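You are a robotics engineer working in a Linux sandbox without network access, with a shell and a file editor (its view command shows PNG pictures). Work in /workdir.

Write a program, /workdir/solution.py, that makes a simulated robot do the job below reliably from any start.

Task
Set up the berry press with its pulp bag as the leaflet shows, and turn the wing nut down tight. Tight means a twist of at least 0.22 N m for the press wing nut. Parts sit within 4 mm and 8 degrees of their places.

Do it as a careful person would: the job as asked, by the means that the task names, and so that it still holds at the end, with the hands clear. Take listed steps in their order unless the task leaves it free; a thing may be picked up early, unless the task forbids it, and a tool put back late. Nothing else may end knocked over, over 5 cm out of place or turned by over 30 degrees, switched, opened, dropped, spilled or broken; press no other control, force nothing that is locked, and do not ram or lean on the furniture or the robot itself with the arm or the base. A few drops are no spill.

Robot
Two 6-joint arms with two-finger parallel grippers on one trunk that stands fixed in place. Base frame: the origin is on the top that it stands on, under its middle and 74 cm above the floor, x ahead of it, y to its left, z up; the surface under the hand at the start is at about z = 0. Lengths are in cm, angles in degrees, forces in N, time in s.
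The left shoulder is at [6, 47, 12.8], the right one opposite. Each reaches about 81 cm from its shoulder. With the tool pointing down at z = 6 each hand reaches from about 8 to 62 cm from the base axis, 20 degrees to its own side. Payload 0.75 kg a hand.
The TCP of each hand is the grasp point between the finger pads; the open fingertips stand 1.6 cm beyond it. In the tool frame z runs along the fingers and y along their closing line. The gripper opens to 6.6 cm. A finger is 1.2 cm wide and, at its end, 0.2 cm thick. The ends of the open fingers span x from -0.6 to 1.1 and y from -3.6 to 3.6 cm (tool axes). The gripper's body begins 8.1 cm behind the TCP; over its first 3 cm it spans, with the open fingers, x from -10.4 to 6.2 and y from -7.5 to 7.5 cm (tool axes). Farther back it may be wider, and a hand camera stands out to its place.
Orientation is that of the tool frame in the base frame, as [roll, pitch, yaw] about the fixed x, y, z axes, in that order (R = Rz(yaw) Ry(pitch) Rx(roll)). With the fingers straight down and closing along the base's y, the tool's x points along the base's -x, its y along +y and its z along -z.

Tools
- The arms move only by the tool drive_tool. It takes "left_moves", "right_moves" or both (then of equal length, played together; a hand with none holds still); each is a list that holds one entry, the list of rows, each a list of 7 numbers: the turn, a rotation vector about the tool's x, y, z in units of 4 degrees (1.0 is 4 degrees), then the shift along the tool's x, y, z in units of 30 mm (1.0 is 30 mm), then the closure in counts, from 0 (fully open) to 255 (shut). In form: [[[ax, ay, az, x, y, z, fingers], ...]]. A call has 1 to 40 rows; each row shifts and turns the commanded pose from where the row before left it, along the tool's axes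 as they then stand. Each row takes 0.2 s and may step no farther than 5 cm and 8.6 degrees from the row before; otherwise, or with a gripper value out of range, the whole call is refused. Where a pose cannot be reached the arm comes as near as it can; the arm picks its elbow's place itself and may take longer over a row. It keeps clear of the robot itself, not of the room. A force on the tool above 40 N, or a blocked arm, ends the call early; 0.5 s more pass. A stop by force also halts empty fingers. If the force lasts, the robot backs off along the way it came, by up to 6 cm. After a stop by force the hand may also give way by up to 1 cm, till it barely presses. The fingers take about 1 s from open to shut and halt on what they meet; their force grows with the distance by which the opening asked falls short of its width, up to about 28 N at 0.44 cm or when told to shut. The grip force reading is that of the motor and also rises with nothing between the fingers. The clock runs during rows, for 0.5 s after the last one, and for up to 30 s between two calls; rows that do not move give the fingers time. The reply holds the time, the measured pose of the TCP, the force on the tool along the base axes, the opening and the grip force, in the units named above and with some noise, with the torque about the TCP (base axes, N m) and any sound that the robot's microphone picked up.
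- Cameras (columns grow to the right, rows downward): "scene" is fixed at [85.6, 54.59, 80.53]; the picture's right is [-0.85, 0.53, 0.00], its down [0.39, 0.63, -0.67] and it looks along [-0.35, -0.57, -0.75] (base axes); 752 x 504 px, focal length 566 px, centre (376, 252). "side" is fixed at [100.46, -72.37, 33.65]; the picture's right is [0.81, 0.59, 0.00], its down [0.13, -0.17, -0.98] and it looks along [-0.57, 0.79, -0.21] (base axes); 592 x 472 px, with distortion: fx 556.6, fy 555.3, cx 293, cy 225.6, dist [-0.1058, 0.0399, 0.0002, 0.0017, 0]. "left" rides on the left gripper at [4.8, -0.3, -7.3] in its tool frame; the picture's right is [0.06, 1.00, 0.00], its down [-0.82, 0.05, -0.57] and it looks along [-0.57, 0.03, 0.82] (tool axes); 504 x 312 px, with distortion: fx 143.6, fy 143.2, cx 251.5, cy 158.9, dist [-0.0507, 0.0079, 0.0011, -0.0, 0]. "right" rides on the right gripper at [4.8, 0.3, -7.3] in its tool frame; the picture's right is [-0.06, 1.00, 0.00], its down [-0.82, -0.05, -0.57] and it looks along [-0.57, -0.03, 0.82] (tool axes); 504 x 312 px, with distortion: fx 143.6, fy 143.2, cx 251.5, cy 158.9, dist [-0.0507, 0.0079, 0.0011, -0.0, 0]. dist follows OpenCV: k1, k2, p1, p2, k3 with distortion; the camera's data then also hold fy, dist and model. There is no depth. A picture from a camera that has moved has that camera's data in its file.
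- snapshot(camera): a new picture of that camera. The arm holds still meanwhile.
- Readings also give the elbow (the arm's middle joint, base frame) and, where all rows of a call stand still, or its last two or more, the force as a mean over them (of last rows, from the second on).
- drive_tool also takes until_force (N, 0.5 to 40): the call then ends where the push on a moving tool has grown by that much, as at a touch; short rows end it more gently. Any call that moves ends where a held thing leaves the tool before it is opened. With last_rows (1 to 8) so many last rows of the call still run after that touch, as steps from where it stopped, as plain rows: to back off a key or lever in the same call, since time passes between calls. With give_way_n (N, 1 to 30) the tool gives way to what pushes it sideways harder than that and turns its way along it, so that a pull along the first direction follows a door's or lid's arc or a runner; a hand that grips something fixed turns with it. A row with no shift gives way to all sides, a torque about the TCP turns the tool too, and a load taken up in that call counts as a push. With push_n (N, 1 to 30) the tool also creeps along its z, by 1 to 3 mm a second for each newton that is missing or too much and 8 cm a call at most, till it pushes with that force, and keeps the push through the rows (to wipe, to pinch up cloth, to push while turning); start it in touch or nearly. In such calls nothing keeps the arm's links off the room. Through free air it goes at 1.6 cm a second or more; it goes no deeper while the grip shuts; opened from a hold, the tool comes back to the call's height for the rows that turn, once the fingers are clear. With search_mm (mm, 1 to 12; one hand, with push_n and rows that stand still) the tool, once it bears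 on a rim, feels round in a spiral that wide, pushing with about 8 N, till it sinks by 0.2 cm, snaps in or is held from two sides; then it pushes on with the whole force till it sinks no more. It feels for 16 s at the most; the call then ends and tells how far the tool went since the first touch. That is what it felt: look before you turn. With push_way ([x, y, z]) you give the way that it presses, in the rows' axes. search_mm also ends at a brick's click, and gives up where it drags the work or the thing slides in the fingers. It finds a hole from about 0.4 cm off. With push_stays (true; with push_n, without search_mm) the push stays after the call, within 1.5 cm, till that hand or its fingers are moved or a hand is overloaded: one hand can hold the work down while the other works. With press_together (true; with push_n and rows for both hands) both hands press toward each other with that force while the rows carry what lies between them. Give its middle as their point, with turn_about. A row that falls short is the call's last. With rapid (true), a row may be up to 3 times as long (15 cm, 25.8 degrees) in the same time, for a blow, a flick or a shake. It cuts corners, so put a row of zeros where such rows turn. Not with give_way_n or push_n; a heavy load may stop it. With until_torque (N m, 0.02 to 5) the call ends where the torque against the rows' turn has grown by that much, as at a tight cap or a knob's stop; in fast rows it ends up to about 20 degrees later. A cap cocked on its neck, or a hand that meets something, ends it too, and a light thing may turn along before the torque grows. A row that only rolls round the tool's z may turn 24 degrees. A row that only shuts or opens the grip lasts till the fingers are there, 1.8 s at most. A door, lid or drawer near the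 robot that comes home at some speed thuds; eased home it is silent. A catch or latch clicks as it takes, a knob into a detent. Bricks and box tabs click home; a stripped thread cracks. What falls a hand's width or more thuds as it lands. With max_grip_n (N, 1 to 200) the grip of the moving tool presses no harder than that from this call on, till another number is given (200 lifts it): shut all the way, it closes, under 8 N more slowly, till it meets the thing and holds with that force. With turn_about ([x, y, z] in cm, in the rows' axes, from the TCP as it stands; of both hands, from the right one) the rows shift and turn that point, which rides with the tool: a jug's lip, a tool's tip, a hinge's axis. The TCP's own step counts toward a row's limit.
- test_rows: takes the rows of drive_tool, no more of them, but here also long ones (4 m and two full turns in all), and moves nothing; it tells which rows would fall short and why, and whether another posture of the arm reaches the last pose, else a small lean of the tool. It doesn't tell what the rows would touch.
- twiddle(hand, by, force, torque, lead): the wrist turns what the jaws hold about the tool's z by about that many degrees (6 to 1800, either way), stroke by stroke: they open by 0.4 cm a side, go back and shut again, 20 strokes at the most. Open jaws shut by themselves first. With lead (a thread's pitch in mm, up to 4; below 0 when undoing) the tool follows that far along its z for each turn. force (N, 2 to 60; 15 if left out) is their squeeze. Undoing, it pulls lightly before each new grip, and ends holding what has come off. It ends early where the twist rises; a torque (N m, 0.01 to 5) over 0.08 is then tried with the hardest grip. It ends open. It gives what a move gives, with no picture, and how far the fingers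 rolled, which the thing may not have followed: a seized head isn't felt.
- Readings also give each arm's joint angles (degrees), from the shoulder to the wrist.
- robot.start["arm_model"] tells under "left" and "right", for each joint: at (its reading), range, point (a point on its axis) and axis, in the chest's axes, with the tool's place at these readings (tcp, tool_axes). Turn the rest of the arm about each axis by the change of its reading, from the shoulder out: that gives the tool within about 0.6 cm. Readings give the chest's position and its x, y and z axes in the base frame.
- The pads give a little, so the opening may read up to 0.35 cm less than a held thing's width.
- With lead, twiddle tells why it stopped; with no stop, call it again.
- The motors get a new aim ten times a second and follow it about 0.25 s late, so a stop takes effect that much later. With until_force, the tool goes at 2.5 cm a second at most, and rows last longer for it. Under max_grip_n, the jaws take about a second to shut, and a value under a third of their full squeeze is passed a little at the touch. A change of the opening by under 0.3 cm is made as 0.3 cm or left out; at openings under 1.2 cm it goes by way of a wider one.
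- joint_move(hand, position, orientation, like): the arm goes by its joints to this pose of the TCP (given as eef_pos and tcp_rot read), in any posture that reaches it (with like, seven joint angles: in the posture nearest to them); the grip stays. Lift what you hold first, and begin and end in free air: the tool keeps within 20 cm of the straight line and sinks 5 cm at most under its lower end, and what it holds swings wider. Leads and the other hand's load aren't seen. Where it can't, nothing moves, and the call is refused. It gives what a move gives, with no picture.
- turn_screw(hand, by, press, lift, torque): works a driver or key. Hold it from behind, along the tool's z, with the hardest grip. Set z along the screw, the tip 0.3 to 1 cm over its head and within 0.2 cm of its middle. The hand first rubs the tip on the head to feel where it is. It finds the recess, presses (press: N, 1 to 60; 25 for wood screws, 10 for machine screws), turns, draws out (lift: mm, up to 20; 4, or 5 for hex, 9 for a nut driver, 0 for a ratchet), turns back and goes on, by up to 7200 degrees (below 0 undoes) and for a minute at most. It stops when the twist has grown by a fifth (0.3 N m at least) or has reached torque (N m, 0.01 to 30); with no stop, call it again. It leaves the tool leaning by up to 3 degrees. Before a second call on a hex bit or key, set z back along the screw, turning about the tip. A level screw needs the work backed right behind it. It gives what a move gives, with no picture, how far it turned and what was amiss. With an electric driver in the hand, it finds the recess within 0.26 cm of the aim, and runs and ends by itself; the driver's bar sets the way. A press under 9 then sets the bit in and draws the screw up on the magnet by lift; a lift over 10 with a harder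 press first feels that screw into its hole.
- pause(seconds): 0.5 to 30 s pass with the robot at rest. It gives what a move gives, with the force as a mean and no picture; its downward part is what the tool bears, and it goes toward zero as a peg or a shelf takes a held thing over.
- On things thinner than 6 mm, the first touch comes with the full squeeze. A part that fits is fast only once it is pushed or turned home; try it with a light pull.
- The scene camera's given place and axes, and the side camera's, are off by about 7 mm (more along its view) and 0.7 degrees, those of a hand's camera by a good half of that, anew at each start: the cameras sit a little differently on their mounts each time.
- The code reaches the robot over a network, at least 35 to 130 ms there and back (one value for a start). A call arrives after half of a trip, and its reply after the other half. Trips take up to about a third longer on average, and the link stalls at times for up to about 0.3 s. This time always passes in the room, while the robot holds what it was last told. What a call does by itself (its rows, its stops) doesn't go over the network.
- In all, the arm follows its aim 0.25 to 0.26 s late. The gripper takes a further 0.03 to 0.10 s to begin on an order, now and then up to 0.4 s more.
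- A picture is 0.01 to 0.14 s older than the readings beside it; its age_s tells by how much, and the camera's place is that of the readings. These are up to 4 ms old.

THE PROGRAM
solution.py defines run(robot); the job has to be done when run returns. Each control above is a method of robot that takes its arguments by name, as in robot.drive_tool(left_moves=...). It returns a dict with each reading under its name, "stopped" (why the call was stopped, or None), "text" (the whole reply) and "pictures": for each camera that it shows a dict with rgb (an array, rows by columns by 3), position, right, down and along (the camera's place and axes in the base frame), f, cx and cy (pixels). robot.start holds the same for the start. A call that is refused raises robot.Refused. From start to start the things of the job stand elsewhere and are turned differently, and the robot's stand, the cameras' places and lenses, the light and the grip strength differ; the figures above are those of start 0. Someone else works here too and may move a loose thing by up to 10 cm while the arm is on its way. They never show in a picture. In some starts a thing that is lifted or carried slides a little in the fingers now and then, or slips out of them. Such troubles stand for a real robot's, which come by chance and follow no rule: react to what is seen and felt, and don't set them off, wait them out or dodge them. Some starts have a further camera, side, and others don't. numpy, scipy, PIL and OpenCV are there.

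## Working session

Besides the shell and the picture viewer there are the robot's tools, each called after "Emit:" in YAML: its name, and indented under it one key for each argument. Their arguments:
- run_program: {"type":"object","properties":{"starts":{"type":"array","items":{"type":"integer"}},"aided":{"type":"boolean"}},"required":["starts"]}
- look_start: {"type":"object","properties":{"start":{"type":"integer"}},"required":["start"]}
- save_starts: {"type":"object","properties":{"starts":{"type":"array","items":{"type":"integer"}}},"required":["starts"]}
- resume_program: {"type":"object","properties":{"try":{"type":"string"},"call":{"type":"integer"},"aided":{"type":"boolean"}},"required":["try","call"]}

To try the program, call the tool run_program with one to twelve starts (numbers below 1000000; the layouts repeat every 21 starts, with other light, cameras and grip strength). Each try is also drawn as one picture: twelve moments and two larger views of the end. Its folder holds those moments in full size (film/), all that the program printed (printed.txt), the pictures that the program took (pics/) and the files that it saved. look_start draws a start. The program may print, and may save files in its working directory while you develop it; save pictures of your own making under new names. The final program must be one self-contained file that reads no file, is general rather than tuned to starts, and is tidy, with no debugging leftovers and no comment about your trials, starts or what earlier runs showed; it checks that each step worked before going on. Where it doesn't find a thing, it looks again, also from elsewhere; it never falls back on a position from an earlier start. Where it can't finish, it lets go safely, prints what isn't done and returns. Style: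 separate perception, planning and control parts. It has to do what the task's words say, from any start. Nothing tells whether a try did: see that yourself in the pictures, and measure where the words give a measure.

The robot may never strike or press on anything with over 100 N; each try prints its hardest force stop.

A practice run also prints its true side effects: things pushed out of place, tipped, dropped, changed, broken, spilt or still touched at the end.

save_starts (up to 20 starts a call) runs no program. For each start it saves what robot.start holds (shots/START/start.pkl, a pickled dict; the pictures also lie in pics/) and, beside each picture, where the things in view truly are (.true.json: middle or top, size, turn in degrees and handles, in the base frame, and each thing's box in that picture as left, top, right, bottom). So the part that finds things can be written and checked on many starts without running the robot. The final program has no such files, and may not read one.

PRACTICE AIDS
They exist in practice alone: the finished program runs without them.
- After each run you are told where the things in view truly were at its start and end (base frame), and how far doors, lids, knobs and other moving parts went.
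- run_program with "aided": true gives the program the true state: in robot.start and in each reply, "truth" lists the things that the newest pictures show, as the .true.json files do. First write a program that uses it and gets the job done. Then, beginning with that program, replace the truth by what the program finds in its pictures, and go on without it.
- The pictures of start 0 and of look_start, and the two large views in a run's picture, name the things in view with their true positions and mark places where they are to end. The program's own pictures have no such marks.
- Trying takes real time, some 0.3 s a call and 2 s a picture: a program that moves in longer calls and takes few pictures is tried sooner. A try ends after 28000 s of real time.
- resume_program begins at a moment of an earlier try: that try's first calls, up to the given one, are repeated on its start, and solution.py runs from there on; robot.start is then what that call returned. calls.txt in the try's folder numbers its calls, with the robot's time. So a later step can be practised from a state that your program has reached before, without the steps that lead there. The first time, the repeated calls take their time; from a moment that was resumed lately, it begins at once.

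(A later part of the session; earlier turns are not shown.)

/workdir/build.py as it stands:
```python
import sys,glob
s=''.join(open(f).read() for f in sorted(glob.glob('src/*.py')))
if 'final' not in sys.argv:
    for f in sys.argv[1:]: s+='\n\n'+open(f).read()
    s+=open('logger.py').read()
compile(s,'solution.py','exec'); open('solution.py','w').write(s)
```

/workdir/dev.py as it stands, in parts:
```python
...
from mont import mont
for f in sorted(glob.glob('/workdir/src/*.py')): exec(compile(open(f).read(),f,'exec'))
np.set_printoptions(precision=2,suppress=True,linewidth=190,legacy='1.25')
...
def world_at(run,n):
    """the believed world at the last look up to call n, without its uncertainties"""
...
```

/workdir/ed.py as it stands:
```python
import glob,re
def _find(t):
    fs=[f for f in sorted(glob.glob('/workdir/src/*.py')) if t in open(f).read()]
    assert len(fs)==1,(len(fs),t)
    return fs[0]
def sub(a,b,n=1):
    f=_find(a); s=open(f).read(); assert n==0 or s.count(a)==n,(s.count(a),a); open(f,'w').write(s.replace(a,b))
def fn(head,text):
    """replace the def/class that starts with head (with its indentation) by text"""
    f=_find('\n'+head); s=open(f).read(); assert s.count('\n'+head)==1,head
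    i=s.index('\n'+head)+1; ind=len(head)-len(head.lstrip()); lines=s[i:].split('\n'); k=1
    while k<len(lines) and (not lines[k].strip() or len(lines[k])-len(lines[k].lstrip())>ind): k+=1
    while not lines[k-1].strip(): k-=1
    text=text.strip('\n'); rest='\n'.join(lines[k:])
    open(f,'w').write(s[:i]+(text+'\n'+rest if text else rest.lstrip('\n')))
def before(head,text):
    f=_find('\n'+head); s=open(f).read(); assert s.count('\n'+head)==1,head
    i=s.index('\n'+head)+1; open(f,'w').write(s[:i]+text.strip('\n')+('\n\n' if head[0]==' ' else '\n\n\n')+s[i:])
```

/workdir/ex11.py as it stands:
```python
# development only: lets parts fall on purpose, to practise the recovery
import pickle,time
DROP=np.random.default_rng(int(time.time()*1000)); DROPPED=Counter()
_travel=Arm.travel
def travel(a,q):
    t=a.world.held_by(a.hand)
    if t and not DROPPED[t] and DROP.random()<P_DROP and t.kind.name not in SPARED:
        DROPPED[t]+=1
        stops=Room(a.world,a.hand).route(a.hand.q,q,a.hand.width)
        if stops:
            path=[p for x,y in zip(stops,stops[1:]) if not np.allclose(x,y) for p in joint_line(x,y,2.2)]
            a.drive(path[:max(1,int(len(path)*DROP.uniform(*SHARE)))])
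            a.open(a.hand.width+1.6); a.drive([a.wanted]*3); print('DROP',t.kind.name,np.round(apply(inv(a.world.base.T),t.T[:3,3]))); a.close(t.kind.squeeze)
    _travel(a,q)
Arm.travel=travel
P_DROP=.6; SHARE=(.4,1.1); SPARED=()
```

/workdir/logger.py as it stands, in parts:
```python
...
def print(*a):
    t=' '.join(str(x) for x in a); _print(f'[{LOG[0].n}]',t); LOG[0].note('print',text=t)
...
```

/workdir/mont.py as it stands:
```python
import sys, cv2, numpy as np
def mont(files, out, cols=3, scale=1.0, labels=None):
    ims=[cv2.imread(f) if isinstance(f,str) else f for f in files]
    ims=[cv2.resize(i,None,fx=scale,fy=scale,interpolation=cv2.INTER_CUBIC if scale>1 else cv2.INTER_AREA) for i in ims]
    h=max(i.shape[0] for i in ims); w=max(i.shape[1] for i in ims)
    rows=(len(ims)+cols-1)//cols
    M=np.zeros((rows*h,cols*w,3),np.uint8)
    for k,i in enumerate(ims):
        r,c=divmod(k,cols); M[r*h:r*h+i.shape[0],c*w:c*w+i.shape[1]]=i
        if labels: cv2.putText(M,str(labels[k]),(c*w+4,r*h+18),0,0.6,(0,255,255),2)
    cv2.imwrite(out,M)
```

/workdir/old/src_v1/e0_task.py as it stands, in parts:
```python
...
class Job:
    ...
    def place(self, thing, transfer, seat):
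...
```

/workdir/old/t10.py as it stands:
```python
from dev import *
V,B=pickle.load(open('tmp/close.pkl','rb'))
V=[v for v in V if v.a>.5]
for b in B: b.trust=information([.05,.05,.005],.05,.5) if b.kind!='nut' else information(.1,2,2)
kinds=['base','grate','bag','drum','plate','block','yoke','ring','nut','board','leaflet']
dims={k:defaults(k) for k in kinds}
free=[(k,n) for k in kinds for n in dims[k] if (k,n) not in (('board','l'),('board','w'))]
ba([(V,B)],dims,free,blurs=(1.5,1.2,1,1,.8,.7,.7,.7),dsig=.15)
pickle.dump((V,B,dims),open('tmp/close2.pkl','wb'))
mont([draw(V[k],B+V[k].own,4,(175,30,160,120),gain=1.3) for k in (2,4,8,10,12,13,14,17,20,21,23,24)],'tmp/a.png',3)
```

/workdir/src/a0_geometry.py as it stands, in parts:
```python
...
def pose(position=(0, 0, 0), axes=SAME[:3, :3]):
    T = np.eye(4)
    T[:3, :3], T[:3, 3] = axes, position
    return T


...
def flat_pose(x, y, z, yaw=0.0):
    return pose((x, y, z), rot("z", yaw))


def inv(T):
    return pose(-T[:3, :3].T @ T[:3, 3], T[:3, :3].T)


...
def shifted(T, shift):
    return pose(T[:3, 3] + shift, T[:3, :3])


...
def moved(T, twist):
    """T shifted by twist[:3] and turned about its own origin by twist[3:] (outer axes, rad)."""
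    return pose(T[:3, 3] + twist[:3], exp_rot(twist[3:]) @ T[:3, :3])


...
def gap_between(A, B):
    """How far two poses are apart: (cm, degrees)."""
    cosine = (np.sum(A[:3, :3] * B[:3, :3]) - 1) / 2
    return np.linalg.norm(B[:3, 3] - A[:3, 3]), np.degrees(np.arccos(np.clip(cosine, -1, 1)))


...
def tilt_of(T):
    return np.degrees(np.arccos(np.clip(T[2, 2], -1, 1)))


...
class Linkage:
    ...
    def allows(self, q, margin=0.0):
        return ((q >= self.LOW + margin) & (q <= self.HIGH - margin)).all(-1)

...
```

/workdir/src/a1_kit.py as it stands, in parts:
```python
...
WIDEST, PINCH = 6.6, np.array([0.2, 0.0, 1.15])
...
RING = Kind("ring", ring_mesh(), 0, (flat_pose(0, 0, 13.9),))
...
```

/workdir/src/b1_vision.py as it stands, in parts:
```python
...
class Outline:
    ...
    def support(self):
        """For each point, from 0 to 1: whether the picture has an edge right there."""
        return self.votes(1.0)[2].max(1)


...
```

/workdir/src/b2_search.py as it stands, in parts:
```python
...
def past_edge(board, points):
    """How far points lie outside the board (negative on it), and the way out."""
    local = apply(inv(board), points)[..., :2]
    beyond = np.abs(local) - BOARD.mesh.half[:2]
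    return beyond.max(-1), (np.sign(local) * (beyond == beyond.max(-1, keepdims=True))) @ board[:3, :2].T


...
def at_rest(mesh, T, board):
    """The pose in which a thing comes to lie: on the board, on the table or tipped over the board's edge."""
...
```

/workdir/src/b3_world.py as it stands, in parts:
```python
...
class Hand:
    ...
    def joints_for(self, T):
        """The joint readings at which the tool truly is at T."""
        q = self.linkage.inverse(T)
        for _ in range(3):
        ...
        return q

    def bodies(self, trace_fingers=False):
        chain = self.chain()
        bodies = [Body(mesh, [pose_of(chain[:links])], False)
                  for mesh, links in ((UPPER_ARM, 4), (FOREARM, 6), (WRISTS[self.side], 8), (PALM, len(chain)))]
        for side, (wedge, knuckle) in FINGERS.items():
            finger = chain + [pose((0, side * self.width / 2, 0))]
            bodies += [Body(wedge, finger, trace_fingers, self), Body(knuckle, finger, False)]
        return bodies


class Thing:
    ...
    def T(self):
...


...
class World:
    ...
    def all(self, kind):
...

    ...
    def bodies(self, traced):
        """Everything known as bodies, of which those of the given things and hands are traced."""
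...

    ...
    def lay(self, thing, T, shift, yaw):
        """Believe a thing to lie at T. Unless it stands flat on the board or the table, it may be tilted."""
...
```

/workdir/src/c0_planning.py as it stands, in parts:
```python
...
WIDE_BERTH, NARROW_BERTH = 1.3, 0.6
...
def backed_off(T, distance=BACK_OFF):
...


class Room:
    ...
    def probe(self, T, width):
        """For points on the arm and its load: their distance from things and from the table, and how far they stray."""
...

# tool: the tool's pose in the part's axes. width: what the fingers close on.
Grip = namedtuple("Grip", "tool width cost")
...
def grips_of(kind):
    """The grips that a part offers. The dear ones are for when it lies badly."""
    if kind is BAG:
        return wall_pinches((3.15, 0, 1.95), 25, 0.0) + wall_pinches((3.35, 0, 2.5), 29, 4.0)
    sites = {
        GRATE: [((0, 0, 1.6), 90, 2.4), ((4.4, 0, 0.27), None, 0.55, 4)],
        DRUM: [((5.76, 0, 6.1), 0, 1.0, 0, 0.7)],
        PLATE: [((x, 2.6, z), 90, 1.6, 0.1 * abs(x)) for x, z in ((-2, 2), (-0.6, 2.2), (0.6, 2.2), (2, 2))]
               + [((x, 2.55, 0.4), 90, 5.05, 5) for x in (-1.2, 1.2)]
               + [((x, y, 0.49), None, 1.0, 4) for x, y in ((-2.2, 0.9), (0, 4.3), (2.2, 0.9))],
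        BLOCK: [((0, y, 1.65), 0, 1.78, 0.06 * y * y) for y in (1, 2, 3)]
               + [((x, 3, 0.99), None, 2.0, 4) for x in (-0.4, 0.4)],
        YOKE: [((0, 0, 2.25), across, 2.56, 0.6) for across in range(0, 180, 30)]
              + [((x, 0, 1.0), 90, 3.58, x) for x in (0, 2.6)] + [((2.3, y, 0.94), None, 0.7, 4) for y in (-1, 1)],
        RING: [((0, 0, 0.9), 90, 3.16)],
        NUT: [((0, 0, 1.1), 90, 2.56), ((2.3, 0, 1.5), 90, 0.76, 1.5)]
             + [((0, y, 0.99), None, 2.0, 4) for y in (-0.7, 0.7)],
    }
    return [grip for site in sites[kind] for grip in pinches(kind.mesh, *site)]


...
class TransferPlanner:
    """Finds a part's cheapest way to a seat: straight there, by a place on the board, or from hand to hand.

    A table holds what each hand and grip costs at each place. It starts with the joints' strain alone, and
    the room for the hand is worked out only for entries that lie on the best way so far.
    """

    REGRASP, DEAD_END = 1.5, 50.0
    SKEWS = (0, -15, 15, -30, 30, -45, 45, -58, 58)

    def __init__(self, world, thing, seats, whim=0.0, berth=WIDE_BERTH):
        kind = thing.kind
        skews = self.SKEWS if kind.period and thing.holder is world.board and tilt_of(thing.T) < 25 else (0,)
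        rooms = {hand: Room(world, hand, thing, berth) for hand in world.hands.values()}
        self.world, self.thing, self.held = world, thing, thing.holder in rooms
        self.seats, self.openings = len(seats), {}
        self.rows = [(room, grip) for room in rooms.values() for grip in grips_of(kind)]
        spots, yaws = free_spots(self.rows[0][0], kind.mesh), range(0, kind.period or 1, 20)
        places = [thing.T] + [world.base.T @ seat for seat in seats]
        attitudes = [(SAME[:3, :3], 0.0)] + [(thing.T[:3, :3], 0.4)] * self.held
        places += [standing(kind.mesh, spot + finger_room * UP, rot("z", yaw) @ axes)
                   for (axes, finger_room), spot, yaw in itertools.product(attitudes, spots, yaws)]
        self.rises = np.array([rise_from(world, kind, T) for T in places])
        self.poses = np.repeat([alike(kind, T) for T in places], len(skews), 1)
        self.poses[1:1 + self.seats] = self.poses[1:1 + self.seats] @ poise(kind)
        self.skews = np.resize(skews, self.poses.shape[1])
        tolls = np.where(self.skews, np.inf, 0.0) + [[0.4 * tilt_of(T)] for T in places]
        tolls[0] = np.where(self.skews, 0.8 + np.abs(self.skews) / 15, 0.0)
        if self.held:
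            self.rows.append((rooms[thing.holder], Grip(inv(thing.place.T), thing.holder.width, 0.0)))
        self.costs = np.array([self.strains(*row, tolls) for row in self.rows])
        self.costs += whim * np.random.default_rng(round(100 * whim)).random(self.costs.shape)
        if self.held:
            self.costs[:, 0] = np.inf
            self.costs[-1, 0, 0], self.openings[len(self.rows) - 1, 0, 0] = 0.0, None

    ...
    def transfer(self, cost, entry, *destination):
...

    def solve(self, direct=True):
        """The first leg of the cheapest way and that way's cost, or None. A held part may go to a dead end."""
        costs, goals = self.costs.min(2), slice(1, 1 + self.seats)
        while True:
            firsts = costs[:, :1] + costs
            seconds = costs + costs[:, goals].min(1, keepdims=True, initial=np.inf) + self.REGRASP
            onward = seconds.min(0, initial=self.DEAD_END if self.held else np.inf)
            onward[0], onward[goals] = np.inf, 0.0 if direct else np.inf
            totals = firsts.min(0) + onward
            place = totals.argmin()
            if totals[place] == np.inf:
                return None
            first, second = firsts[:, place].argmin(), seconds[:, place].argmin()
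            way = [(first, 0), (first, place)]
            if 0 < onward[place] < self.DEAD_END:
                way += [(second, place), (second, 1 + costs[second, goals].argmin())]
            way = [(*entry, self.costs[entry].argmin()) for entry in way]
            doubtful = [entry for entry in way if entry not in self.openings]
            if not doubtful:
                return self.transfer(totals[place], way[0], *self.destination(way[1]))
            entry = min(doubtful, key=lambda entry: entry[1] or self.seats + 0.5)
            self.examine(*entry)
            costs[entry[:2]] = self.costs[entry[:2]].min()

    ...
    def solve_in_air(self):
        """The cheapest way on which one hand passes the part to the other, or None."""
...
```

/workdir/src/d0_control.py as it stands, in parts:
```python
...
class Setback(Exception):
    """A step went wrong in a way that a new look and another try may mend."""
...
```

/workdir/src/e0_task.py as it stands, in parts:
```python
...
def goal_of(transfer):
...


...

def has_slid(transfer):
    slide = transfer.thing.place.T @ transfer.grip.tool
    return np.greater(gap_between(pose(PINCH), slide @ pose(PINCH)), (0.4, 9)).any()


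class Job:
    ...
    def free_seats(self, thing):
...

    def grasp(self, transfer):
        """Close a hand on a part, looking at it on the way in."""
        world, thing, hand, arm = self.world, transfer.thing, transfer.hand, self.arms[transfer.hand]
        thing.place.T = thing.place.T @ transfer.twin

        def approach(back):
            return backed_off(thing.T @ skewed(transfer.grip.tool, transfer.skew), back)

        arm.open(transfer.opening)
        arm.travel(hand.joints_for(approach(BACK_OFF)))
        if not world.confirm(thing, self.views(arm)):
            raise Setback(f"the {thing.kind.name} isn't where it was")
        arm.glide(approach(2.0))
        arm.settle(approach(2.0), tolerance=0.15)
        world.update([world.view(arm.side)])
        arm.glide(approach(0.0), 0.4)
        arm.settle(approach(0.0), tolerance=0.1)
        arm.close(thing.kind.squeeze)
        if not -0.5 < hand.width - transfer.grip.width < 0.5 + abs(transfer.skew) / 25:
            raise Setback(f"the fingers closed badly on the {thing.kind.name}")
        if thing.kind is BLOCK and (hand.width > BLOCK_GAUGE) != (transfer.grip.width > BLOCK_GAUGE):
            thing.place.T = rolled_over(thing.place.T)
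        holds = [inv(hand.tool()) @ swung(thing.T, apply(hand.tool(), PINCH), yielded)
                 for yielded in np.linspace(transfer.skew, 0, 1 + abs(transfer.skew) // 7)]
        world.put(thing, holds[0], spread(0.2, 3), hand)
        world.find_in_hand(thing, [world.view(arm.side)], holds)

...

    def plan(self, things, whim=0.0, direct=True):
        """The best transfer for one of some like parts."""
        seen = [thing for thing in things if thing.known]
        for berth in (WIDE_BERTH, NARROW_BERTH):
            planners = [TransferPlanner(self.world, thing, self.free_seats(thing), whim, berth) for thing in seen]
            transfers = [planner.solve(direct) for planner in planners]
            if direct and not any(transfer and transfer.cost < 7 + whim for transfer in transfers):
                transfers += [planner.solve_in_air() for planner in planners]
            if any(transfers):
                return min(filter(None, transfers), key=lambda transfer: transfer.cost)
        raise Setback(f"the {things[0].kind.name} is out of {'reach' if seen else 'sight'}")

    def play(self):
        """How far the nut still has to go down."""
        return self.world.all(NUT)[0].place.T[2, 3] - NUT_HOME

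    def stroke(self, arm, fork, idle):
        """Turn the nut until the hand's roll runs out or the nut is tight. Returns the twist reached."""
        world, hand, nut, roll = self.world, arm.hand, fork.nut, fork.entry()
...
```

```bash
cd /workdir && export OMP_NUM_THREADS=1 OPENBLAS_NUM_THREADS=1; cat > /tmp/e.py <<'EOF'
import sys; sys.path.insert(0,'/workdir')
from ed import *
before('    def bodies(self, trace_fingers=False):','''
    def reaches(self, T):
        return self.linkage.allows(self.joints_for(T))
''')
sub('''            raise Setback(f"the {thing.kind.name} isn't where it was")
''','''            raise Setback(f"the {thing.kind.name} isn't where it was")
        if not hand.reaches(approach(0.0)):
            raise Setback(f"the {thing.kind.name} needs another grip")
''')
fn('def has_slid(','''
def is_outdated(transfer):
    """Whether a part sits so differently in the fingers that its way has to be planned anew."""
    hold = transfer.thing.place.T
    has_slid = np.greater(gap_between(pose(PINCH), hold @ transfer.grip.tool @ pose(PINCH)), (0.4, 9)).any()
    return has_slid or not transfer.hand.reaches(goal_of(transfer) @ inv(hold))
''')
sub('has_slid(transfer)','is_outdated(transfer)',2)
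sub('[(thing.T[:3, :3], 0.4)] * self.held','[(thing.T[:3, :3], 0.4)] * bool(self.held or tilt_of(thing.T) > 5)')
sub('initial=self.DEAD_END if self.held else np.inf)','initial=DEAD_END)')
sub('self.DEAD_END','DEAD_END')
sub('    REGRASP, DEAD_END = 1.5, 50.0\n','')
sub('self.REGRASP','REGRASP',3)
sub('''# tool: the tool's pose in the part's axes.''','''REGRASP, AWKWARD, DEAD_END = 1.5, 7.0, 50.0

# tool: the tool's pose in the part's axes.''')
sub('''"""The first leg of the cheapest way and that way's cost, or None. A held part may go to a dead end."""''','''"""The first leg of the cheapest way and that way's cost, or None. At worst it just ends on the board."""''')
fn('    def plan(self, things','''
    def plan(self, things, whim=0.0, direct=True):
        """The best transfer for one of some like parts."""
        def best():
            return min(filter(None, transfers), key=lambda transfer: transfer.cost, default=None)

        seen, transfers = [thing for thing in things if thing.known], []
        for berth in (WIDE_BERTH, NARROW_BERTH):
            planners = [TransferPlanner(self.world, thing, self.free_seats(thing), whim, berth) for thing in seen]
            transfers += [planner.solve(direct) for planner in planners]
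            if direct and not (best() and best().cost < AWKWARD + whim):
                transfers += [planner.solve_in_air() for planner in planners]
            if best() and best().cost < DEAD_END:
                break
        if not best():
            raise Setback(f"the {things[0].kind.name} is out of {'reach' if seen else 'sight'}")
        return best()
''')
EOF
python /tmp/e.py; cat > /tmp/a.py <<'EOF'
import sys; sys.path.insert(0,'/workdir')
from dev import *
w,j=world_at('037_start108',634); t=w.all(RING)[0]; t0=time.time()
r=j.plan([t]); print(time.time()-t0,r.cost,r.hand.side,r.support.kind.name,goal_of(r),180-tilt_of(goal_of(r)@r.grip.tool))
EOF
python /tmp/a.py; cat t10.py
```

```text
"""t10.py layouts seed: planner after a random displacement of each part"""
from t6 import *
rng=np.random.default_rng(int(sys.argv[2])); kinds=sys.argv[3:] 
for n in eval(sys.argv[1]):
    w=truth_world(n)[0]; job=Job(w.robot); job.world=w; job.arms=dict.fromkeys(w.hands.values()); s=''; t0=time.time()
    for kind in STEPS:
        for i,t in enumerate(w.all(kind)):
            T0=t.T
            for _ in range(200):
                T=at_rest(t.mesh,swung(shifted(T0,rot('z',rng.uniform(0,360))[:,0]*rng.uniform(6,10)),T0[:3,3],0)@turn('z',rng.uniform(-30,30)),w.board.T)
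                P=apply(T,t.mesh.skin); c=apply(T,t.mesh.centre)
                g=min(o.mesh.distance(apply(inv(o.T),np.vstack([P,P+2*UP]))).min() for o in w.things if o not in(t,w.board))
                ins=any(np.hypot(*(c-o.T[:3,3])[:2])<6 for o in w.all(DRUM) if o is not t)
                if g>1 and not ins and c[0]<68 and past_edge(w.board.T,c)[0]<6: break
            else: T=T0
            if not kinds or kind.name in kinds:
                w.lay(t,T,0,0)
                try:
                    tr=job.plan([t])
                    if tr.cost>9: s+=desc(tr)
                except Setback:
                    near=min((o.mesh.distance(apply(inv(o.T),P)).min().round(1),o.kind.name) for o in w.things if o not in(t,w.board))
                    s+=f'{kind.name} NONE at {np.round(c[:2])} yaw {yaw_of(T):.0f} tilt {tilt_of(T):.0f} {near}| '
            w.put(t,kind.seats[i],spread(),w.base)
    print(n,f'{time.time()-t0:.0f}s',s,flush=True)Traceback (most recent call last):
  File "/tmp/a.py", line 4, in <module>
    r=j.plan([t]); print(time.time()-t0,r.cost,r.hand.side,r.support.kind.name,goal_of(r),180-tilt_of(goal_of(r)@r.grip.tool))
  File "/workdir/src/e0_task.py", line 195, in plan
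    raise Setback(f"the {things[0].kind.name} is out of {'reach' if seen else 'sight'}")
dev.Setback: the ring is out of reach
```

```bash
cd /workdir && export OMP_NUM_THREADS=1 OPENBLAS_NUM_THREADS=1; cat > /tmp/a.py <<'EOF'
import sys; sys.path.insert(0,'/workdir')
from dev import *
w,j=world_at('037_start108',634); t=w.all(RING)[0]; t0=time.time()
p=TransferPlanner(w,t,j.free_seats(t)); print(past_edge(w.board.T,t.T[:3,3]))
for r,(room,grip) in enumerate(p.rows):
    for k in np.flatnonzero(np.isfinite(p.costs[r,0])):
        T=p.poses[0,k]@grip.tool; out=[]
        for P in (T,backed_off(T,1.35),backed_off(T)):
            g,h,s=room.probe(P,grip.width+.6); out+=[(g/s).min(),(h-2.5*s+.3).min(),s[(h-2.5*s).argmin()]]
        print(room.hand.side,k,round(180-tilt_of(grip.tool)),round(180-tilt_of(T)),round(T[2,1],2),round(p.costs[r,0,k],1),np.array(out))
EOF
python /tmp/a.py
```

```text
(0.6429011605547927, array([1.  , 0.04, 0.  ]))
left 10 99 75 0.33 1.7 [-0.39 -8.51  0.48 -0.44 -8.17  0.48 -0.52 -7.37  0.48]
left 8 81 69 0.46 1.4 [ 4.03 -6.71  0.48  4.2  -6.23  0.48  4.97 -5.11  0.48]
left 10 72 50 0.33 1.5 [-0.3  -2.18  0.48 -0.42 -1.32  0.48 -0.46  0.7   0.48]
left 24 72 56 -0.41 1.2 [ 2.36 -0.74  0.31  2.56  0.02  0.31  3.05  1.22  0.15]
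left 25 72 50 -0.33 1.1 [ 1.38 -0.29  0.24  1.67  0.13  0.19  1.55  1.69  0.15]
left 23 81 69 -0.46 1.3 [ 4.12 -3.03  0.44  4.48 -2.55  0.44  5.   -1.44  0.44]
left 25 99 75 0.33 1.7 [-0.39 -8.51  0.48 -0.44 -8.17  0.48 -0.52 -7.37  0.48]
left 23 81 69 0.46 1.4 [ 4.03 -6.71  0.48  4.2  -6.23  0.48  4.97 -5.11  0.48]
left 25 72 50 0.33 1.5 [-0.3  -2.18  0.48 -0.42 -1.32  0.48 -0.46  0.7   0.48]
left 9 72 56 -0.41 1.2 [ 2.36 -0.74  0.31  2.56  0.02  0.31  3.05  1.22  0.15]
left 10 72 50 -0.33 1.1 [ 1.38 -0.29  0.24  1.67  0.13  0.19  1.55  1.69  0.15]
left 8 81 69 -0.46 1.3 [ 4.12 -3.03  0.44  4.48 -2.55  0.44  5.   -1.44  0.44]
right 14 99 68 -0.07 1.3 [-0.34 -6.9   0.48 -0.32 -6.4   0.48 -0.39 -5.24  0.48]
right 16 99 73 -0.27 1.9 [ 1.37 -7.99  0.48  1.76 -7.59  0.48  2.02 -6.65  0.48]
right 14 90 59 -0.07 1.2 [ 0.12 -4.69  0.48 -0.29 -4.    0.48 -0.35 -2.4   0.48]
right 17 90 68 -0.36 1.1 [ 4.22 -6.79  0.48  4.67 -6.29  0.48  5.51 -5.12  0.48]
right 14 81 50 -0.07 1.0 [-0.23 -2.38  0.48 -0.23 -1.52  0.48 -0.35  0.49  0.48]
right 16 81 56 -0.27 1.2 [ 1.86 -3.71  0.48  2.14 -2.95  0.48  2.85 -1.16  0.48]
right 17 81 60 -0.36 1.1 [ 4.49 -4.69  0.48  4.9  -4.02  0.48  5.92 -2.44  0.48]
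right 1 81 56 0.27 1.0 [ 1.9  -0.65  0.42  2.19  0.11  0.42  2.86  1.48  0.15]
right 29 81 50 0.07 0.9 [ 1.67 -0.2   0.16  1.35  0.47  0.15  0.63  2.2   0.15]
right 2 90 68 0.36 1.0 [ 4.26 -2.87  0.42  4.71 -2.37  0.42  5.45 -1.2   0.42]
right 29 90 59 0.07 1.1 [ 0.92 -1.36  0.42  0.93 -0.67  0.42 -0.25  0.93  0.42]
right 1 99 73 0.27 1.8 [ 1.41 -3.74  0.42  1.34 -3.34  0.42  2.09 -2.4   0.42]
right 29 99 68 0.07 1.2 [ 0.46 -2.96  0.42 -0.38 -2.47  0.42 -0.65 -1.3   0.42]
right 1 99 73 -0.27 1.9 [ 1.37 -7.99  0.48  1.76 -7.59  0.48  2.02 -6.65  0.48]
right 29 99 68 -0.07 1.3 [-0.34 -6.9   0.48 -0.32 -6.4   0.48 -0.39 -5.24  0.48]
right 2 90 68 -0.36 1.1 [ 4.22 -6.79  0.48  4.67 -6.29  0.48  5.51 -5.12  0.48]
right 29 90 59 -0.07 1.2 [ 0.12 -4.69  0.48 -0.29 -4.    0.48 -0.35 -2.4   0.48]
right 1 81 56 -0.27 1.2 [ 1.86 -3.71  0.48  2.14 -2.95  0.48  2.85 -1.16  0.48]
right 2 81 60 -0.36 1.1 [ 4.49 -4.69  0.48  4.9  -4.02  0.48  5.92 -2.44  0.48]
right 29 81 50 -0.07 1.0 [-0.23 -2.38  0.48 -0.23 -1.52  0.48 -0.35  0.49  0.48]
right 14 81 50 0.07 0.9 [ 1.67 -0.2   0.16  1.35  0.47  0.15  0.63  2.2   0.15]
right 16 81 56 0.27 1.0 [ 1.9  -0.65  0.42  2.19  0.11  0.42  2.86  1.48  0.15]
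right 14 90 59 0.07 1.1 [ 0.92 -1.36  0.42  0.93 -0.67  0.42 -0.25  0.93  0.42]
right 17 90 68 0.36 1.0 [ 4.26 -2.87  0.42  4.71 -2.37  0.42  5.45 -1.2   0.42]
right 14 99 68 0.07 1.2 [ 0.46 -2.96  0.42 -0.38 -2.47  0.42 -0.65 -1.3   0.42]
right 16 99 73 0.27 1.8 [ 1.41 -3.74  0.42  1.34 -3.34  0.42  2.09 -2.4   0.42]
```

```bash
cd /workdir && export OMP_NUM_THREADS=1 OPENBLAS_NUM_THREADS=1; cat > t14.py <<'EOF'
"""ring along the far edge, with noise on its tilt"""
from dev import *
w,j=world_at('037_start108',634); t=w.all(RING)[0]; B=w.board.T; rng=np.random.default_rng(1)
for dx in (0,2,4):
  T0=[(o,o.T) for o in w.things[1:] if o.holder is w.board]; w.board.place.T=shifted(B,(dx,0,0)); s=''
  for out in (-1,.2,.7,1.2,2):
    s+=f' |{out}:'
    for k in range(5):
        T=at_rest(t.mesh,w.board.T@flat_pose(rng.uniform(-3,3),-26.5-out,0),w.board.T)
        if tilt_of(T)>3: T=moved(T,np.r_[0,0,rng.normal(0,.1),rng.normal(0,.09,2),0])
        w.lay(t,T,0,0)
        try: r=j.plan([t]); s+=f' {r.cost:.0f}{r.support.kind.name[:2]}'+'A'*bool(r.sequel)
        except Setback: s+=' --'
  print(dx,s,flush=True)
EOF
time python t14.py; python - <<'EOF'
import sys; sys.path.insert(0,'/workdir')
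from ed import *
sub('RING: [((0, 0, 0.9), 90, 3.16)],','RING: [((0, 0, 0.9), 90, 3.16), ((0, 0, 1.2), 90, 3.16, 5)],')
EOF
time python t14.py
```

```text
0  |-1: 1ba 1ba 1ba 1ba 1ba |0.2: 2ba 2ba 1ba 1ba 2ba |0.7: 2ba 1ba 1ba 3ba 1ba |1.2: 2ba 1ba -- 2ba 3ba |2: -- -- -- -- --
2  |-1: 2ba 2ba 1ba 2ba 1ba |0.2: 2ba 2ba -- -- -- |0.7: -- 3ba 2ba -- -- |1.2: -- -- -- -- -- |2: -- -- -- -- --
Still running in the background as job /tmp/bash_jobs.1000/b4b779eb5404 (pid 8136).
```

```bash
cat /tmp/bash_jobs.1000/b4b779eb5404/stdout /tmp/bash_jobs.1000/b4b779eb5404/stderr; kill -- -$(cat /tmp/bash_jobs.1000/b4b779eb5404/pid); cd /workdir; export OMP_NUM_THREADS=1 OPENBLAS_NUM_THREADS=1; cat > /tmp/a.py <<'EOF'
import sys; sys.path.insert(0,'/workdir')
from dev import *
w,j=world_at('037_start108',634); t=w.all(RING)[0]; t0=time.time()
r=j.plan([t]); print(time.time()-t0,r.cost,r.hand.side,r.support.kind.name,180-tilt_of(goal_of(r)@r.grip.tool))
w.lay(t,at_rest(t.mesh,w.board.T@flat_pose(0,-26.5-2,0),w.board.T),0,0); print(t.T[:3,3])
p=TransferPlanner(w,t,j.free_seats(t)); t0=time.time(); print(p.solve(),time.time()-t0)
p=TransferPlanner(w,t,j.free_seats(t)); R=[]
for r,(room,grip) in enumerate(p.rows):
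    for k in np.flatnonzero(np.isfinite(p.costs[r,0])):
        T=p.poses[0,k]@grip.tool; out=[]
        for P in (T,backed_off(T,1.35),backed_off(T)):
            g,h,s=room.probe(P,grip.width+.6); out+=[(g/s).min(),(h-2.5*s+.3).min(),s[(h-2.5*s).argmin()]]
        R.append((-out[1],room.hand.side,k,grip.cost>4,round(180-tilt_of(grip.tool)),round(p.costs[r,0,k],1),str(np.array(out))))
for r in sorted(R)[:40:2]: print(*r[1:])
EOF
python /tmp/a.py
```

```text
0  |-1: 1ba 1ba 1ba 1ba 1ba |0.2: 2ba 2ba 1ba 1ba 2ba |0.7: 2ba 1ba 1ba 3ba 1ba |1.2: 2ba 1ba -- 2ba 3ba |2: -- -- -- -- --
2  |-1: 2ba 2ba 1ba 2ba 1ba |0.2: 2ba 2ba -- -- -- |0.7: -- 3ba 2ba -- -- |1.2: -- -- -- -- -- |2: -- -- -- -- --
4  |-1: 3ba -- 3ba 3ba 3ba |0.2: -- -- 3ba -- -- |0.7: -- -- -- -- -- |1.2: -- -- -- -- -- |2: -- -- -- -- --
0  |-1: 1ba 1ba 1ba 1ba 1ba |0.2: 2ba 2ba 1ba 1ba 2ba |0.7: 2ba 1ba 1ba 3ba 1ba |1.2: 2ba 1ba 6ba 2ba 3ba |2: -- -- -- 8ba 7ba

real	12m14.784s
user	12m14.555s
sys	0m0.072s
20.960148811340332 34.058255783033246 right board 65.19880581030462
[64.19  1.    0.  ]
None 3.814744234085083
left 5 True 54 3.5 [ 1.5  -0.33  0.42  1.71  0.26  0.15  1.1   2.11  0.15]
right 11 True 54 3.8 [ 1.36 -0.33  0.42  1.35  0.26  0.15  1.39  2.11  0.15]
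left 3 True 54 3.5 [ 3.64 -0.38  0.16  3.86  0.26  0.15  4.4   2.11  0.15]
left 5 False 54 1.1 [ 1.34 -0.63  0.42  1.66 -0.04  0.15  1.1   1.81  0.15]
left 3 False 54 1.0 [ 3.64 -0.68  0.16  3.85 -0.04  0.15  4.39  1.81  0.15]
left 3 True 63 3.9 [ 3.97 -1.95  0.42  4.21 -1.34  0.42  4.85  0.09  0.42]
left 18 True 63 3.9 [ 3.97 -1.95  0.42  4.21 -1.34  0.42  4.85  0.09  0.42]
left 3 False 63 1.4 [ 3.97 -2.25  0.42  4.21 -1.64  0.42  4.85 -0.21  0.42]
left 18 False 63 1.4 [ 3.97 -2.25  0.42  4.21 -1.64  0.42  4.85 -0.21  0.42]
left 3 True 54 3.6 [ 3.68 -3.19  0.48  3.9  -2.39  0.48  4.45 -0.54  0.48]
left 18 True 54 3.6 [ 3.68 -3.19  0.48  3.9  -2.39  0.48  4.45 -0.54  0.48]
right 10 True 54 4.4 [ 1.4  -3.19  0.48  1.36 -2.39  0.48  0.74 -0.54  0.48]
left 3 False 54 1.1 [ 3.68 -3.49  0.48  3.91 -2.69  0.48  4.44 -0.84  0.48]
left 18 False 54 1.1 [ 3.68 -3.49  0.48  3.91 -2.69  0.48  4.44 -0.84  0.48]
right 10 False 54 1.9 [ 1.37 -3.49  0.48  1.35 -2.69  0.48  0.74 -0.84  0.48]
left 3 True 72 4.0 [ 4.23 -3.54  0.42  4.5  -3.12  0.42  5.22 -2.15  0.42]
left 6 True 72 3.7 [-0.45 -3.54  0.42 -0.36 -3.12  0.42 -0.43 -2.15  0.42]
left 20 True 72 4.2 [ 1.57 -3.54  0.42  0.87 -3.12  0.42 -0.63 -2.15  0.42]
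left 3 False 72 1.5 [ 4.24 -3.84  0.42  4.5  -3.42  0.42  5.21 -2.45  0.42]
left 6 False 72 1.2 [-0.5  -3.84  0.42 -0.52 -3.42  0.42 -0.61 -2.45  0.42]
```

```bash
cd /workdir && export OMP_NUM_THREADS=1 OPENBLAS_NUM_THREADS=1; cat > ex12.py <<'EOF'
P_DROP=1; SHARE=(.3,1.05); SPARED=('grate','bag','drum','plate','yoke','ring','nut')
_next=Job.next_step
def next_step(j):
    name,action=_next(j)
    if name=='seat the yoke': raise Setback('practice ends here')
    return name,action
Job.next_step=next_step
EOF
python build.py ex11.py ex12.py
```

```text
(no output)
```

Emit:
run_program:
  starts: [112,113,114,115,116]
  aided: true

```text
start 112: the program ran to its end; ended at 832 s after 667 calls; force stops 0; side effects: none; picture: runs/038_start112/film.png
truly, at the start (base frame, cm): berry press base middle [42.9, -2.3, 9.3], turned 87.0 degrees; drain grate middle [58.0, -14.7, 2.2], turned -82.0 degrees; berry pulp bag middle [52.6, -36.7, 2.9], turned 95.0 degrees; slatted press drum middle [38.3, -23.1, 4.4], turned 87.0 degrees; half-round press plate middle [36.7, 15.0, 2.5], turned 87.0 degrees; press block middle [42.2, 23.9, 1.9], turned 89.0 degrees; half-round press plate middle [49.9, 14.8, 2.5], turned 113.0 degrees; press block middle [34.3, 27.0, 1.9], turned 5.0 degrees; press yoke middle [60.6, 18.4, 2.2], turned -47.0 degrees; thrust ring middle [64.9, 3.0, 1.1], turned -39.0 degrees; press wing nut middle [53.5, 34.0, 1.3], turned 40.0 degrees; leaflet middle [21.0, -1.2, 14.2], turned 87.0 degrees; project board middle [37.4, -2.0, 0.5], turned 87.0 degrees
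truly, at the end (base frame, cm): berry press base middle [42.9, -2.3, 9.3], turned 87.0 degrees; berry pulp bag middle [42.7, -2.3, 6.3], turned 43.0 degrees; slatted press drum middle [42.8, -2.1, 7.2], turned 39.0 degrees; half-round press plate middle [45.5, -2.3, 9.9], turned -93.0 degrees; press block middle [43.0, -0.2, 11.9], turned 87.0 degrees; half-round press plate middle [40.3, -2.1, 9.9], turned 87.0 degrees; press block middle [42.7, -4.4, 11.9], turned -93.0 degrees; press yoke middle [60.6, 18.4, 2.2], turned -47.0 degrees; thrust ring middle [64.9, 3.0, 1.1], turned -39.0 degrees; press wing nut middle [53.6, 34.4, 1.3], turned 32.0 degrees; project board middle [37.4, -2.0, 0.5], turned 87.0 degrees; leaflet middle [21.0, -1.2, 14.2], turned 87.0 degrees
[473] DROP block [27. -2. 22.]
[474] Setback: the left hand is empty
[483]  find block True was 0.00 moved 22.9 [31.4 -7.4 -0.1] tilt 0
[483]     match 0.64 err 0.5 true tilt 90 z 1.8
[502] DROP block [ 9. -0. 13.]
[503] Setback: the left hand is empty
[513]  find block True was 0.00 moved 14.4 [14.7 -0.2 -0.1] tilt 0
[513]     match 0.68 err 0.4 true tilt 180 z 1.9
[667] Giving up: practice ends here
[667] Not done: the yoke isn't in its place; the ring isn't in its place; the nut isn't in its place; the nut isn't tight

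start 113: the program ran to its end; ended at 851 s after 700 calls; force stops 0; side effects: none; picture: runs/038_start113/film.png
truly, at the start (base frame, cm): berry press base middle [40.7, -3.1, 9.3], turned 85.0 degrees; drain grate middle [53.2, -15.6, 2.2], turned 85.0 degrees; berry pulp bag middle [50.9, -37.1, 2.9], turned -64.0 degrees; slatted press drum middle [35.5, -23.7, 4.4], turned 85.0 degrees; half-round press plate middle [39.3, 15.8, 2.5], turned 14.0 degrees; press block middle [40.8, 23.2, 1.9], turned 87.0 degrees; half-round press plate middle [63.0, 21.2, 2.5], turned 81.0 degrees; press block middle [32.0, 28.1, 1.9], turned -95.0 degrees; press yoke middle [59.7, 10.0, 2.2], turned 59.0 degrees; thrust ring middle [59.0, -4.0, 1.4], turned -119.0 degrees; press wing nut middle [54.6, 29.1, 2.3], turned -31.0 degrees; leaflet middle [18.9, -1.3, 14.2], turned 85.0 degrees; project board middle [35.2, -2.6, 0.5], turned 85.0 degrees
truly, at the end (base frame, cm): berry press base middle [40.7, -3.1, 9.3], turned 85.0 degrees; berry pulp bag middle [40.5, -3.1, 6.3], turned 148.0 degrees; slatted press drum middle [40.7, -3.1, 7.2], turned 99.0 degrees; half-round press plate middle [38.0, -2.9, 9.9], turned 85.0 degrees; press block middle [40.5, -5.2, 11.9], turned 86.0 degrees; half-round press plate middle [43.4, -3.3, 9.9], turned -95.0 degrees; press block middle [41.0, -0.9, 11.9], turned -94.0 degrees; press yoke middle [59.7, 10.0, 2.2], turned 59.0 degrees; thrust ring middle [59.0, -4.0, 1.4], turned -119.0 degrees; press wing nut middle [54.6, 29.1, 2.3], turned -31.0 degrees; project board middle [35.2, -2.6, 0.5], turned 85.0 degrees; leaflet middle [18.9, -1.3, 14.2], turned 85.0 degrees
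[386]  find plate True was 0.01 moved 9.2 [16.3 -4.3 -0.1] tilt 0
[386]     match 0.75 err 0.2 true tilt 0 z 2.5
[386] Setback: the plate isn't where it was
[489] DROP block [20. -4. 21.]
[490] Setback: the left hand is empty
[499]  find block True was 0.00 moved 21.0 [19.4 -3.9 -0.1] tilt 0
[499]     match 0.79 err 0.1 true tilt 0 z 1.9
[581] DROP block [ 5. -2. 16.]
[582] Setback: the left hand is empty
[591]  find block True was 0.00 moved 17.7 [11.3 -5.3 -0.1] tilt 0
[591]     match 0.73 err 0.3 true tilt 180 z 1.9
[700] Giving up: practice ends here
[700] Not done: the yoke isn't in its place; the ring isn't in its place; the nut isn't in its place; the nut isn't tight

start 114: the program ran to its end; ended at 669 s after 567 calls; force stops 0; side effects: none; picture: runs/038_start114/film.png
truly, at the start (base frame, cm): berry press base middle [43.4, 1.0, 9.3], turned 93.0 degrees; drain grate middle [59.5, -2.0, 2.2], turned 110.0 degrees; berry pulp bag middle [57.3, -33.1, 2.8], turned -135.0 degrees; slatted press drum middle [41.0, -20.2, 4.4], turned 93.0 degrees; half-round press plate middle [35.4, 17.6, 2.5], turned 93.0 degrees; press block middle [38.9, 28.8, 1.9], turned -63.0 degrees; half-round press plate middle [52.3, 23.8, 2.5], turned 91.0 degrees; press block middle [60.9, 31.4, 1.9], turned -154.0 degrees; press yoke middle [52.1, 36.8, 1.9], turned -166.0 degrees; thrust ring middle [56.6, 14.5, 1.4], turned -155.0 degrees; press wing nut middle [62.2, 13.9, 2.3], turned 86.0 degrees; leaflet middle [21.6, -0.1, 14.2], turned 93.0 degrees; project board middle [37.9, 0.7, 0.5], turned 93.0 degrees
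truly, at the end (base frame, cm): berry press base middle [43.4, 1.0, 9.3], turned 93.0 degrees; berry pulp bag middle [43.2, 1.0, 6.3], turned -87.0 degrees; slatted press drum middle [43.5, 0.8, 7.2], turned 4.0 degrees; half-round press plate middle [46.0, 1.2, 9.9], turned -86.0 degrees; press block middle [43.3, 3.1, 11.9], turned 94.0 degrees; half-round press plate middle [40.7, 0.8, 9.9], turned 93.0 degrees; press block middle [43.6, -1.0, 11.9], turned -87.0 degrees; press yoke middle [52.1, 36.8, 1.9], turned -166.0 degrees; thrust ring middle [56.6, 14.5, 1.4], turned -155.0 degrees; press wing nut middle [62.1, 13.9, 2.3], turned 86.0 degrees; project board middle [37.9, 0.7, 0.5], turned 93.0 degrees; leaflet middle [21.6, -0.1, 14.2], turned 93.0 degrees
[381] DROP block [10. -9. 10.]
[382] Setback: the left hand is empty
[391]  find block True was 0.00 moved 9.9 [ 9.9 -9.2 -0. ] tilt 0
[391]     match 0.76 err 0.2 true tilt 0 z 1.9
[408] DROP block [17. -2. 12.]
[409] Setback: the left hand is empty
[418]  find block True was 0.00 moved 11.8 [17.1 -1.5 -0. ] tilt 0
[418]     match 0.73 err 0.2 true tilt 0 z 1.9
[491] Setback: the left hand is blocked
[567] Giving up: practice ends here
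[567] Not done: the yoke isn't in its place; the ring isn't in its place; the nut isn't in its place; the nut isn't tight

start 115: the program ran to its end; ended at 1006 s after 778 calls; force stops 0; side effects: none; picture: runs/038_start115/film.png
truly, at the start (base frame, cm): berry press base middle [46.0, -2.2, 9.3], turned 83.0 degrees; drain grate middle [61.3, -9.2, 2.2], turned 158.0 degrees; berry pulp bag middle [57.2, -35.0, 2.9], turned 49.0 degrees; slatted press drum middle [39.8, -22.5, 4.4], turned 83.0 degrees; half-round press plate middle [41.1, 15.6, 2.5], turned 83.0 degrees; press block middle [47.4, 24.1, 1.9], turned 85.0 degrees; half-round press plate middle [51.3, 14.3, 2.5], turned -97.0 degrees; press block middle [43.9, 30.9, 1.9], turned 69.0 degrees; press yoke middle [62.5, 6.1, 2.2], turned -126.0 degrees; thrust ring middle [67.8, 24.0, 1.4], turned 81.0 degrees; press wing nut middle [60.2, 30.1, 2.3], turned 125.0 degrees; leaflet middle [24.3, 0.7, 14.2], turned 83.0 degrees; project board middle [40.6, -1.5, 0.5], turned 83.0 degrees
truly, at the end (base frame, cm): berry press base middle [46.0, -2.2, 9.3], turned 83.0 degrees; berry pulp bag middle [46.1, -2.2, 6.3], turned 125.0 degrees; slatted press drum middle [46.1, -2.2, 7.2], turned 8.0 degrees; half-round press plate middle [43.4, -1.8, 9.9], turned 83.0 degrees; press block middle [46.3, 0.0, 11.9], turned 82.0 degrees; half-round press plate middle [48.7, -2.5, 9.9], turned -97.0 degrees; press block middle [45.8, -4.2, 11.9], turned 82.0 degrees; press yoke middle [62.5, 6.1, 2.2], turned -126.0 degrees; thrust ring middle [67.8, 24.0, 1.4], turned 81.0 degrees; press wing nut middle [60.2, 30.1, 2.3], turned 125.0 degrees; leaflet middle [24.3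, 0.7, 14.2], turned 83.0 degrees; project board middle [40.6, -1.5, 0.5], turned 83.0 degrees
[326]  find plate True was 0.17 moved 6.0 [13.9 -5.6 -0.1] tilt 0
[326]     match 0.74 err 0.1 true tilt 0 z 2.5
[326] Setback: the plate isn't where it was
[494] DROP block [34.  7. 22.]
[495] Setback: the left hand is empty
[504]  find block True was 0.00 moved 22.5 [31.   6.8 -0.1] tilt 0
[504]     match 0.65 err 0.3 true tilt 90 z 1.8
[504]     match 0.68 err 0.1 true tilt 0 z 1.9
[606] DROP block [ 7. -2. 13.]
[607] Setback: the left hand is empty
[616]  find block True was 0.00 moved 13.9 [11.9 -1.5 -0.1] tilt 0
[616]     match 0.69 err 0.2 true tilt 90 z 1.8
[778] Giving up: practice ends here
[778] Not done: the yoke isn't in its place; the ring isn't in its place; the nut isn't in its place; the nut isn't tight

start 116: the program ran to its end; ended at 703 s after 577 calls; force stops 0; side effects: none; picture: runs/038_start116/film.png
truly, at the start (base frame, cm): berry press base middle [44.7, -0.2, 9.3], turned 89.0 degrees; drain grate middle [62.7, -3.9, 2.2], turned -9.0 degrees; berry pulp bag middle [55.7, -29.7, 2.9], turned -151.0 degrees; slatted press drum middle [41.0, -21.2, 4.4], turned 89.0 degrees; half-round press plate middle [37.8, 16.9, 2.5], turned 89.0 degrees; press block middle [43.0, 26.0, 1.9], turned 91.0 degrees; half-round press plate middle [48.0, 16.8, 2.5], turned -91.0 degrees; press block middle [37.8, 33.7, 1.9], turned 34.0 degrees; press yoke middle [61.3, 14.9, 2.2], turned -165.0 degrees; thrust ring middle [62.4, 33.4, 1.4], turned -63.0 degrees; press wing nut middle [60.0, 22.6, 2.3], turned -45.0 degrees; leaflet middle [22.8, 0.0, 14.2], turned 89.0 degrees; project board middle [39.2, -0.2, 0.5], turned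 89.0 degrees
truly, at the end (base frame, cm): berry press base middle [44.7, -0.2, 9.3], turned 89.0 degrees; berry pulp bag middle [44.7, -0.3, 6.3], turned -98.0 degrees; slatted press drum middle [44.7, -0.2, 7.2], turned -3.0 degrees; half-round press plate middle [42.0, -0.1, 9.9], turned 90.0 degrees; press block middle [44.8, 1.9, 11.9], turned -91.0 degrees; half-round press plate middle [47.5, -0.2, 9.9], turned -91.0 degrees; press block middle [44.8, -2.3, 11.9], turned -90.0 degrees; press yoke middle [61.3, 14.9, 2.2], turned -165.0 degrees; thrust ring middle [62.4, 33.4, 1.4], turned -63.0 degrees; press wing nut middle [60.0, 22.6, 2.3], turned -45.0 degrees; leaflet middle [22.8, 0.0, 14.2], turned 89.0 degrees; project board middle [39.2, -0.2, 0.5], turned 89.0 degrees
[396] DROP block [ 16. -10.  18.]
[397] Setback: the left hand is empty
[406]  find block True was 0.00 moved 17.1 [16.5 -9.2  0.7] tilt 10
[406]     match 0.74 err 0.7 true tilt 10 z 2.6
[425] DROP block [ 8.  4. 28.]
[426] Setback: the left hand is empty
[435]  find block True was 0.00 moved 28.6 [ 9.8  8.1 -0. ] tilt 0
[435]     match 0.69 err 0.6 true tilt 180 z 1.9
[577] Giving up: practice ends here
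[577] Not done: the yoke isn't in its place; the ring isn't in its place; the nut isn't in its place; the nut isn't tight
```

```bash
cd /workdir && export OMP_NUM_THREADS=1 OPENBLAS_NUM_THREADS=1; python ck.py 038 | sed 's/ yo .*|/ |/'; python tl.py 038_start115 504 780 block| grep "#" | cut -c1-90 | head -50;  python tl.py 038_start114 478 495 block | cut -c1-150
```

```text
038_start112  ba 0.20 dr 0.22 pl 0.14 pl 0.07 bl 0.01/t180 bl 0.09 | grasps 11 air 0 setb 2 finds 3 strokes 0 
038_start113  gr 0.14 ba 0.20 dr 0.01 pl 0.09 pl 0.09 bl 0.02/t180 bl 0.16 | grasps 12 air 0 setb 3 finds 3 strokes 0 
038_start114  gr 0.03 ba 0.20 dr 0.22 pl 0.07 pl 0.10 bl 0.01 bl 0.13 | grasps 10 air 0 setb 3 finds 2 strokes 0 
038_start115  ba 0.10 dr 0.10 pl 0.08 pl 0.09 bl 0.12 bl 0.10/t180 | grasps 15 air 1 setb 3 finds 4 strokes 0 
038_start116  ba 0.10 dr 0.01 pl 0.09 pl 0.18 bl 0.06/t180 bl 0.14 | grasps 10 air 1 setb 2 finds 2 strokes 0 
504 #  find block True was 0.00 moved 22.5 [31.   6.8 -0.1] tilt 0
504 #     match 0.65 err 0.3 true tilt 90 z 1.8
504 #  find block True was 0.17 moved 1.1 [25.2  1.9 -0.1] tilt 0
504 #     match 0.68 err 0.1 true tilt 0 z 1.9
504 # grasp block left cost 2.0 skew 0 base lean 36
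519 # carry block left cost 2.0 skew 0 base lean 36
524 # grasp block right cost 5.9 skew 0 base lean 27
549 # lower block right cost 5.9 skew 0 base lean 27
574 # release block right cost 5.9 skew 0 base lean 27
586 # grasp block left cost 3.0 skew 0 base lean 27
603 # carry block left cost 3.0 skew 0 base lean 27
606 # DROP block [ 7. -2. 13.]
607 # Setback: the left hand is empty
607 # recover
616 #  find block True was 0.00 moved 13.9 [11.9 -1.5 -0.1] tilt 0
616 #     match 0.69 err 0.2 true tilt 90 z 1.8
616 # grasp block left cost 3.3 skew 0 base lean 27
633 # carry block left cost 3.3 skew 0 base lean 27
637 # grasp block right cost 9.1 skew 0 board lean 18
657 # lower block right cost 9.1 skew 0 board lean 18
676 # release block right cost 9.1 skew 0 board lean 18
688 # grasp block right cost 7.7 skew 0 base AIR lean 55
705 # carry block right cost 7.7 skew 0 base AIR lean 55
709 # grasp block left cost 7.7 skew 0 base lean 36
732 # lower block left cost 7.7 skew 0 base lean 36
765 # release block left cost 7.7 skew 0 base lean 36
778 # Giving up: practice ends here
778 # recover
778 # Not done: the yoke isn't in its place; the ring isn't in its place; the nut isn't in
478 l [48.06 13.32  6.29] lag [ 0.15 -0.03  0.08] F [ 2 -1  4] w 3.61
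481 LOOK ['left', 'scene', 'side']  block 0.75 [52.11 11.57  0.91] tilt 0.0 err [ 0.01  0.27 -0.    0.6   0.02] block 0.74 [43.45  3.26 10.89] tilt 0.
482 l [49.27 12.65  4.37] lag [ 0.08 -0.18  0.18] F [-9  7  2] w 3.61
483 l [49.28 12.65  4.28] lag [ 0.09 -0.18  0.1 ] F [ 1 -1  3] w 3.61
484 l [49.22 12.76  4.19] lag [ 0.03 -0.07  0.  ] F [ 4 -4  2] w 3.61
485 LOOK ['left']  block 0.67 [52.13 11.56  0.91] tilt 0.0 block None [43.45  3.26 10.89] tilt 0.5
486 l [50.48 11.96  3.17] lag [ 0.2 -0.4  0.6] F [-10   8   6] w 3.61
487 l [50.5  11.9   3.12] lag [ 0.21 -0.46  0.56] F [ 0 -2  7] w 3.61
488 l [50.5  11.91  3.12] lag [ 0.2  -0.45  0.56] F [ 2 -4  8] w 3.61
489 l [50.46 11.92  3.12] lag [ 0.17 -0.44  0.56] F [ 2 -5  7] w 3.61
490 l [50.45 11.93  3.11] lag [ 0.16 -0.42  0.55] F [ 5 -7 10] w 3.61
491 l [50.43 11.95  3.14] lag [-0.02  0.01  0.03] F [-5  5 -2] w 3.61
491 # Setback: the left hand is blocked
491 # recover
492 l [50.48 11.95  3.16] lag [0.03 0.01 0.05] F [-6  4 -2] w 3.61
493 l [50.66 11.85  3.73] lag [ 0.19 -0.1   0.06] F [-1  1 -6] w 3.61
494 l [49.44 12.48  7.36] lag [ 0.19 -0.01  0.13] F [ 9 -8 -4] w 3.61
495 l [41.96 33.18 26.05] lag [-0.08 -0.17  0.28] F [ 0 -1 -5] w 3.61
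```

```bash
cd /workdir && export OMP_NUM_THREADS=1 OPENBLAS_NUM_THREADS=1; sed -i "1s/.*/P_DROP=.7; SHARE=(.2,1.05); SPARED=('grate','bag','drum','plate','block')/; s/seat the yoke/tighten the nut/" ex12.py; python build.py ex11.py ex12.py
```

```text
(no output)
```

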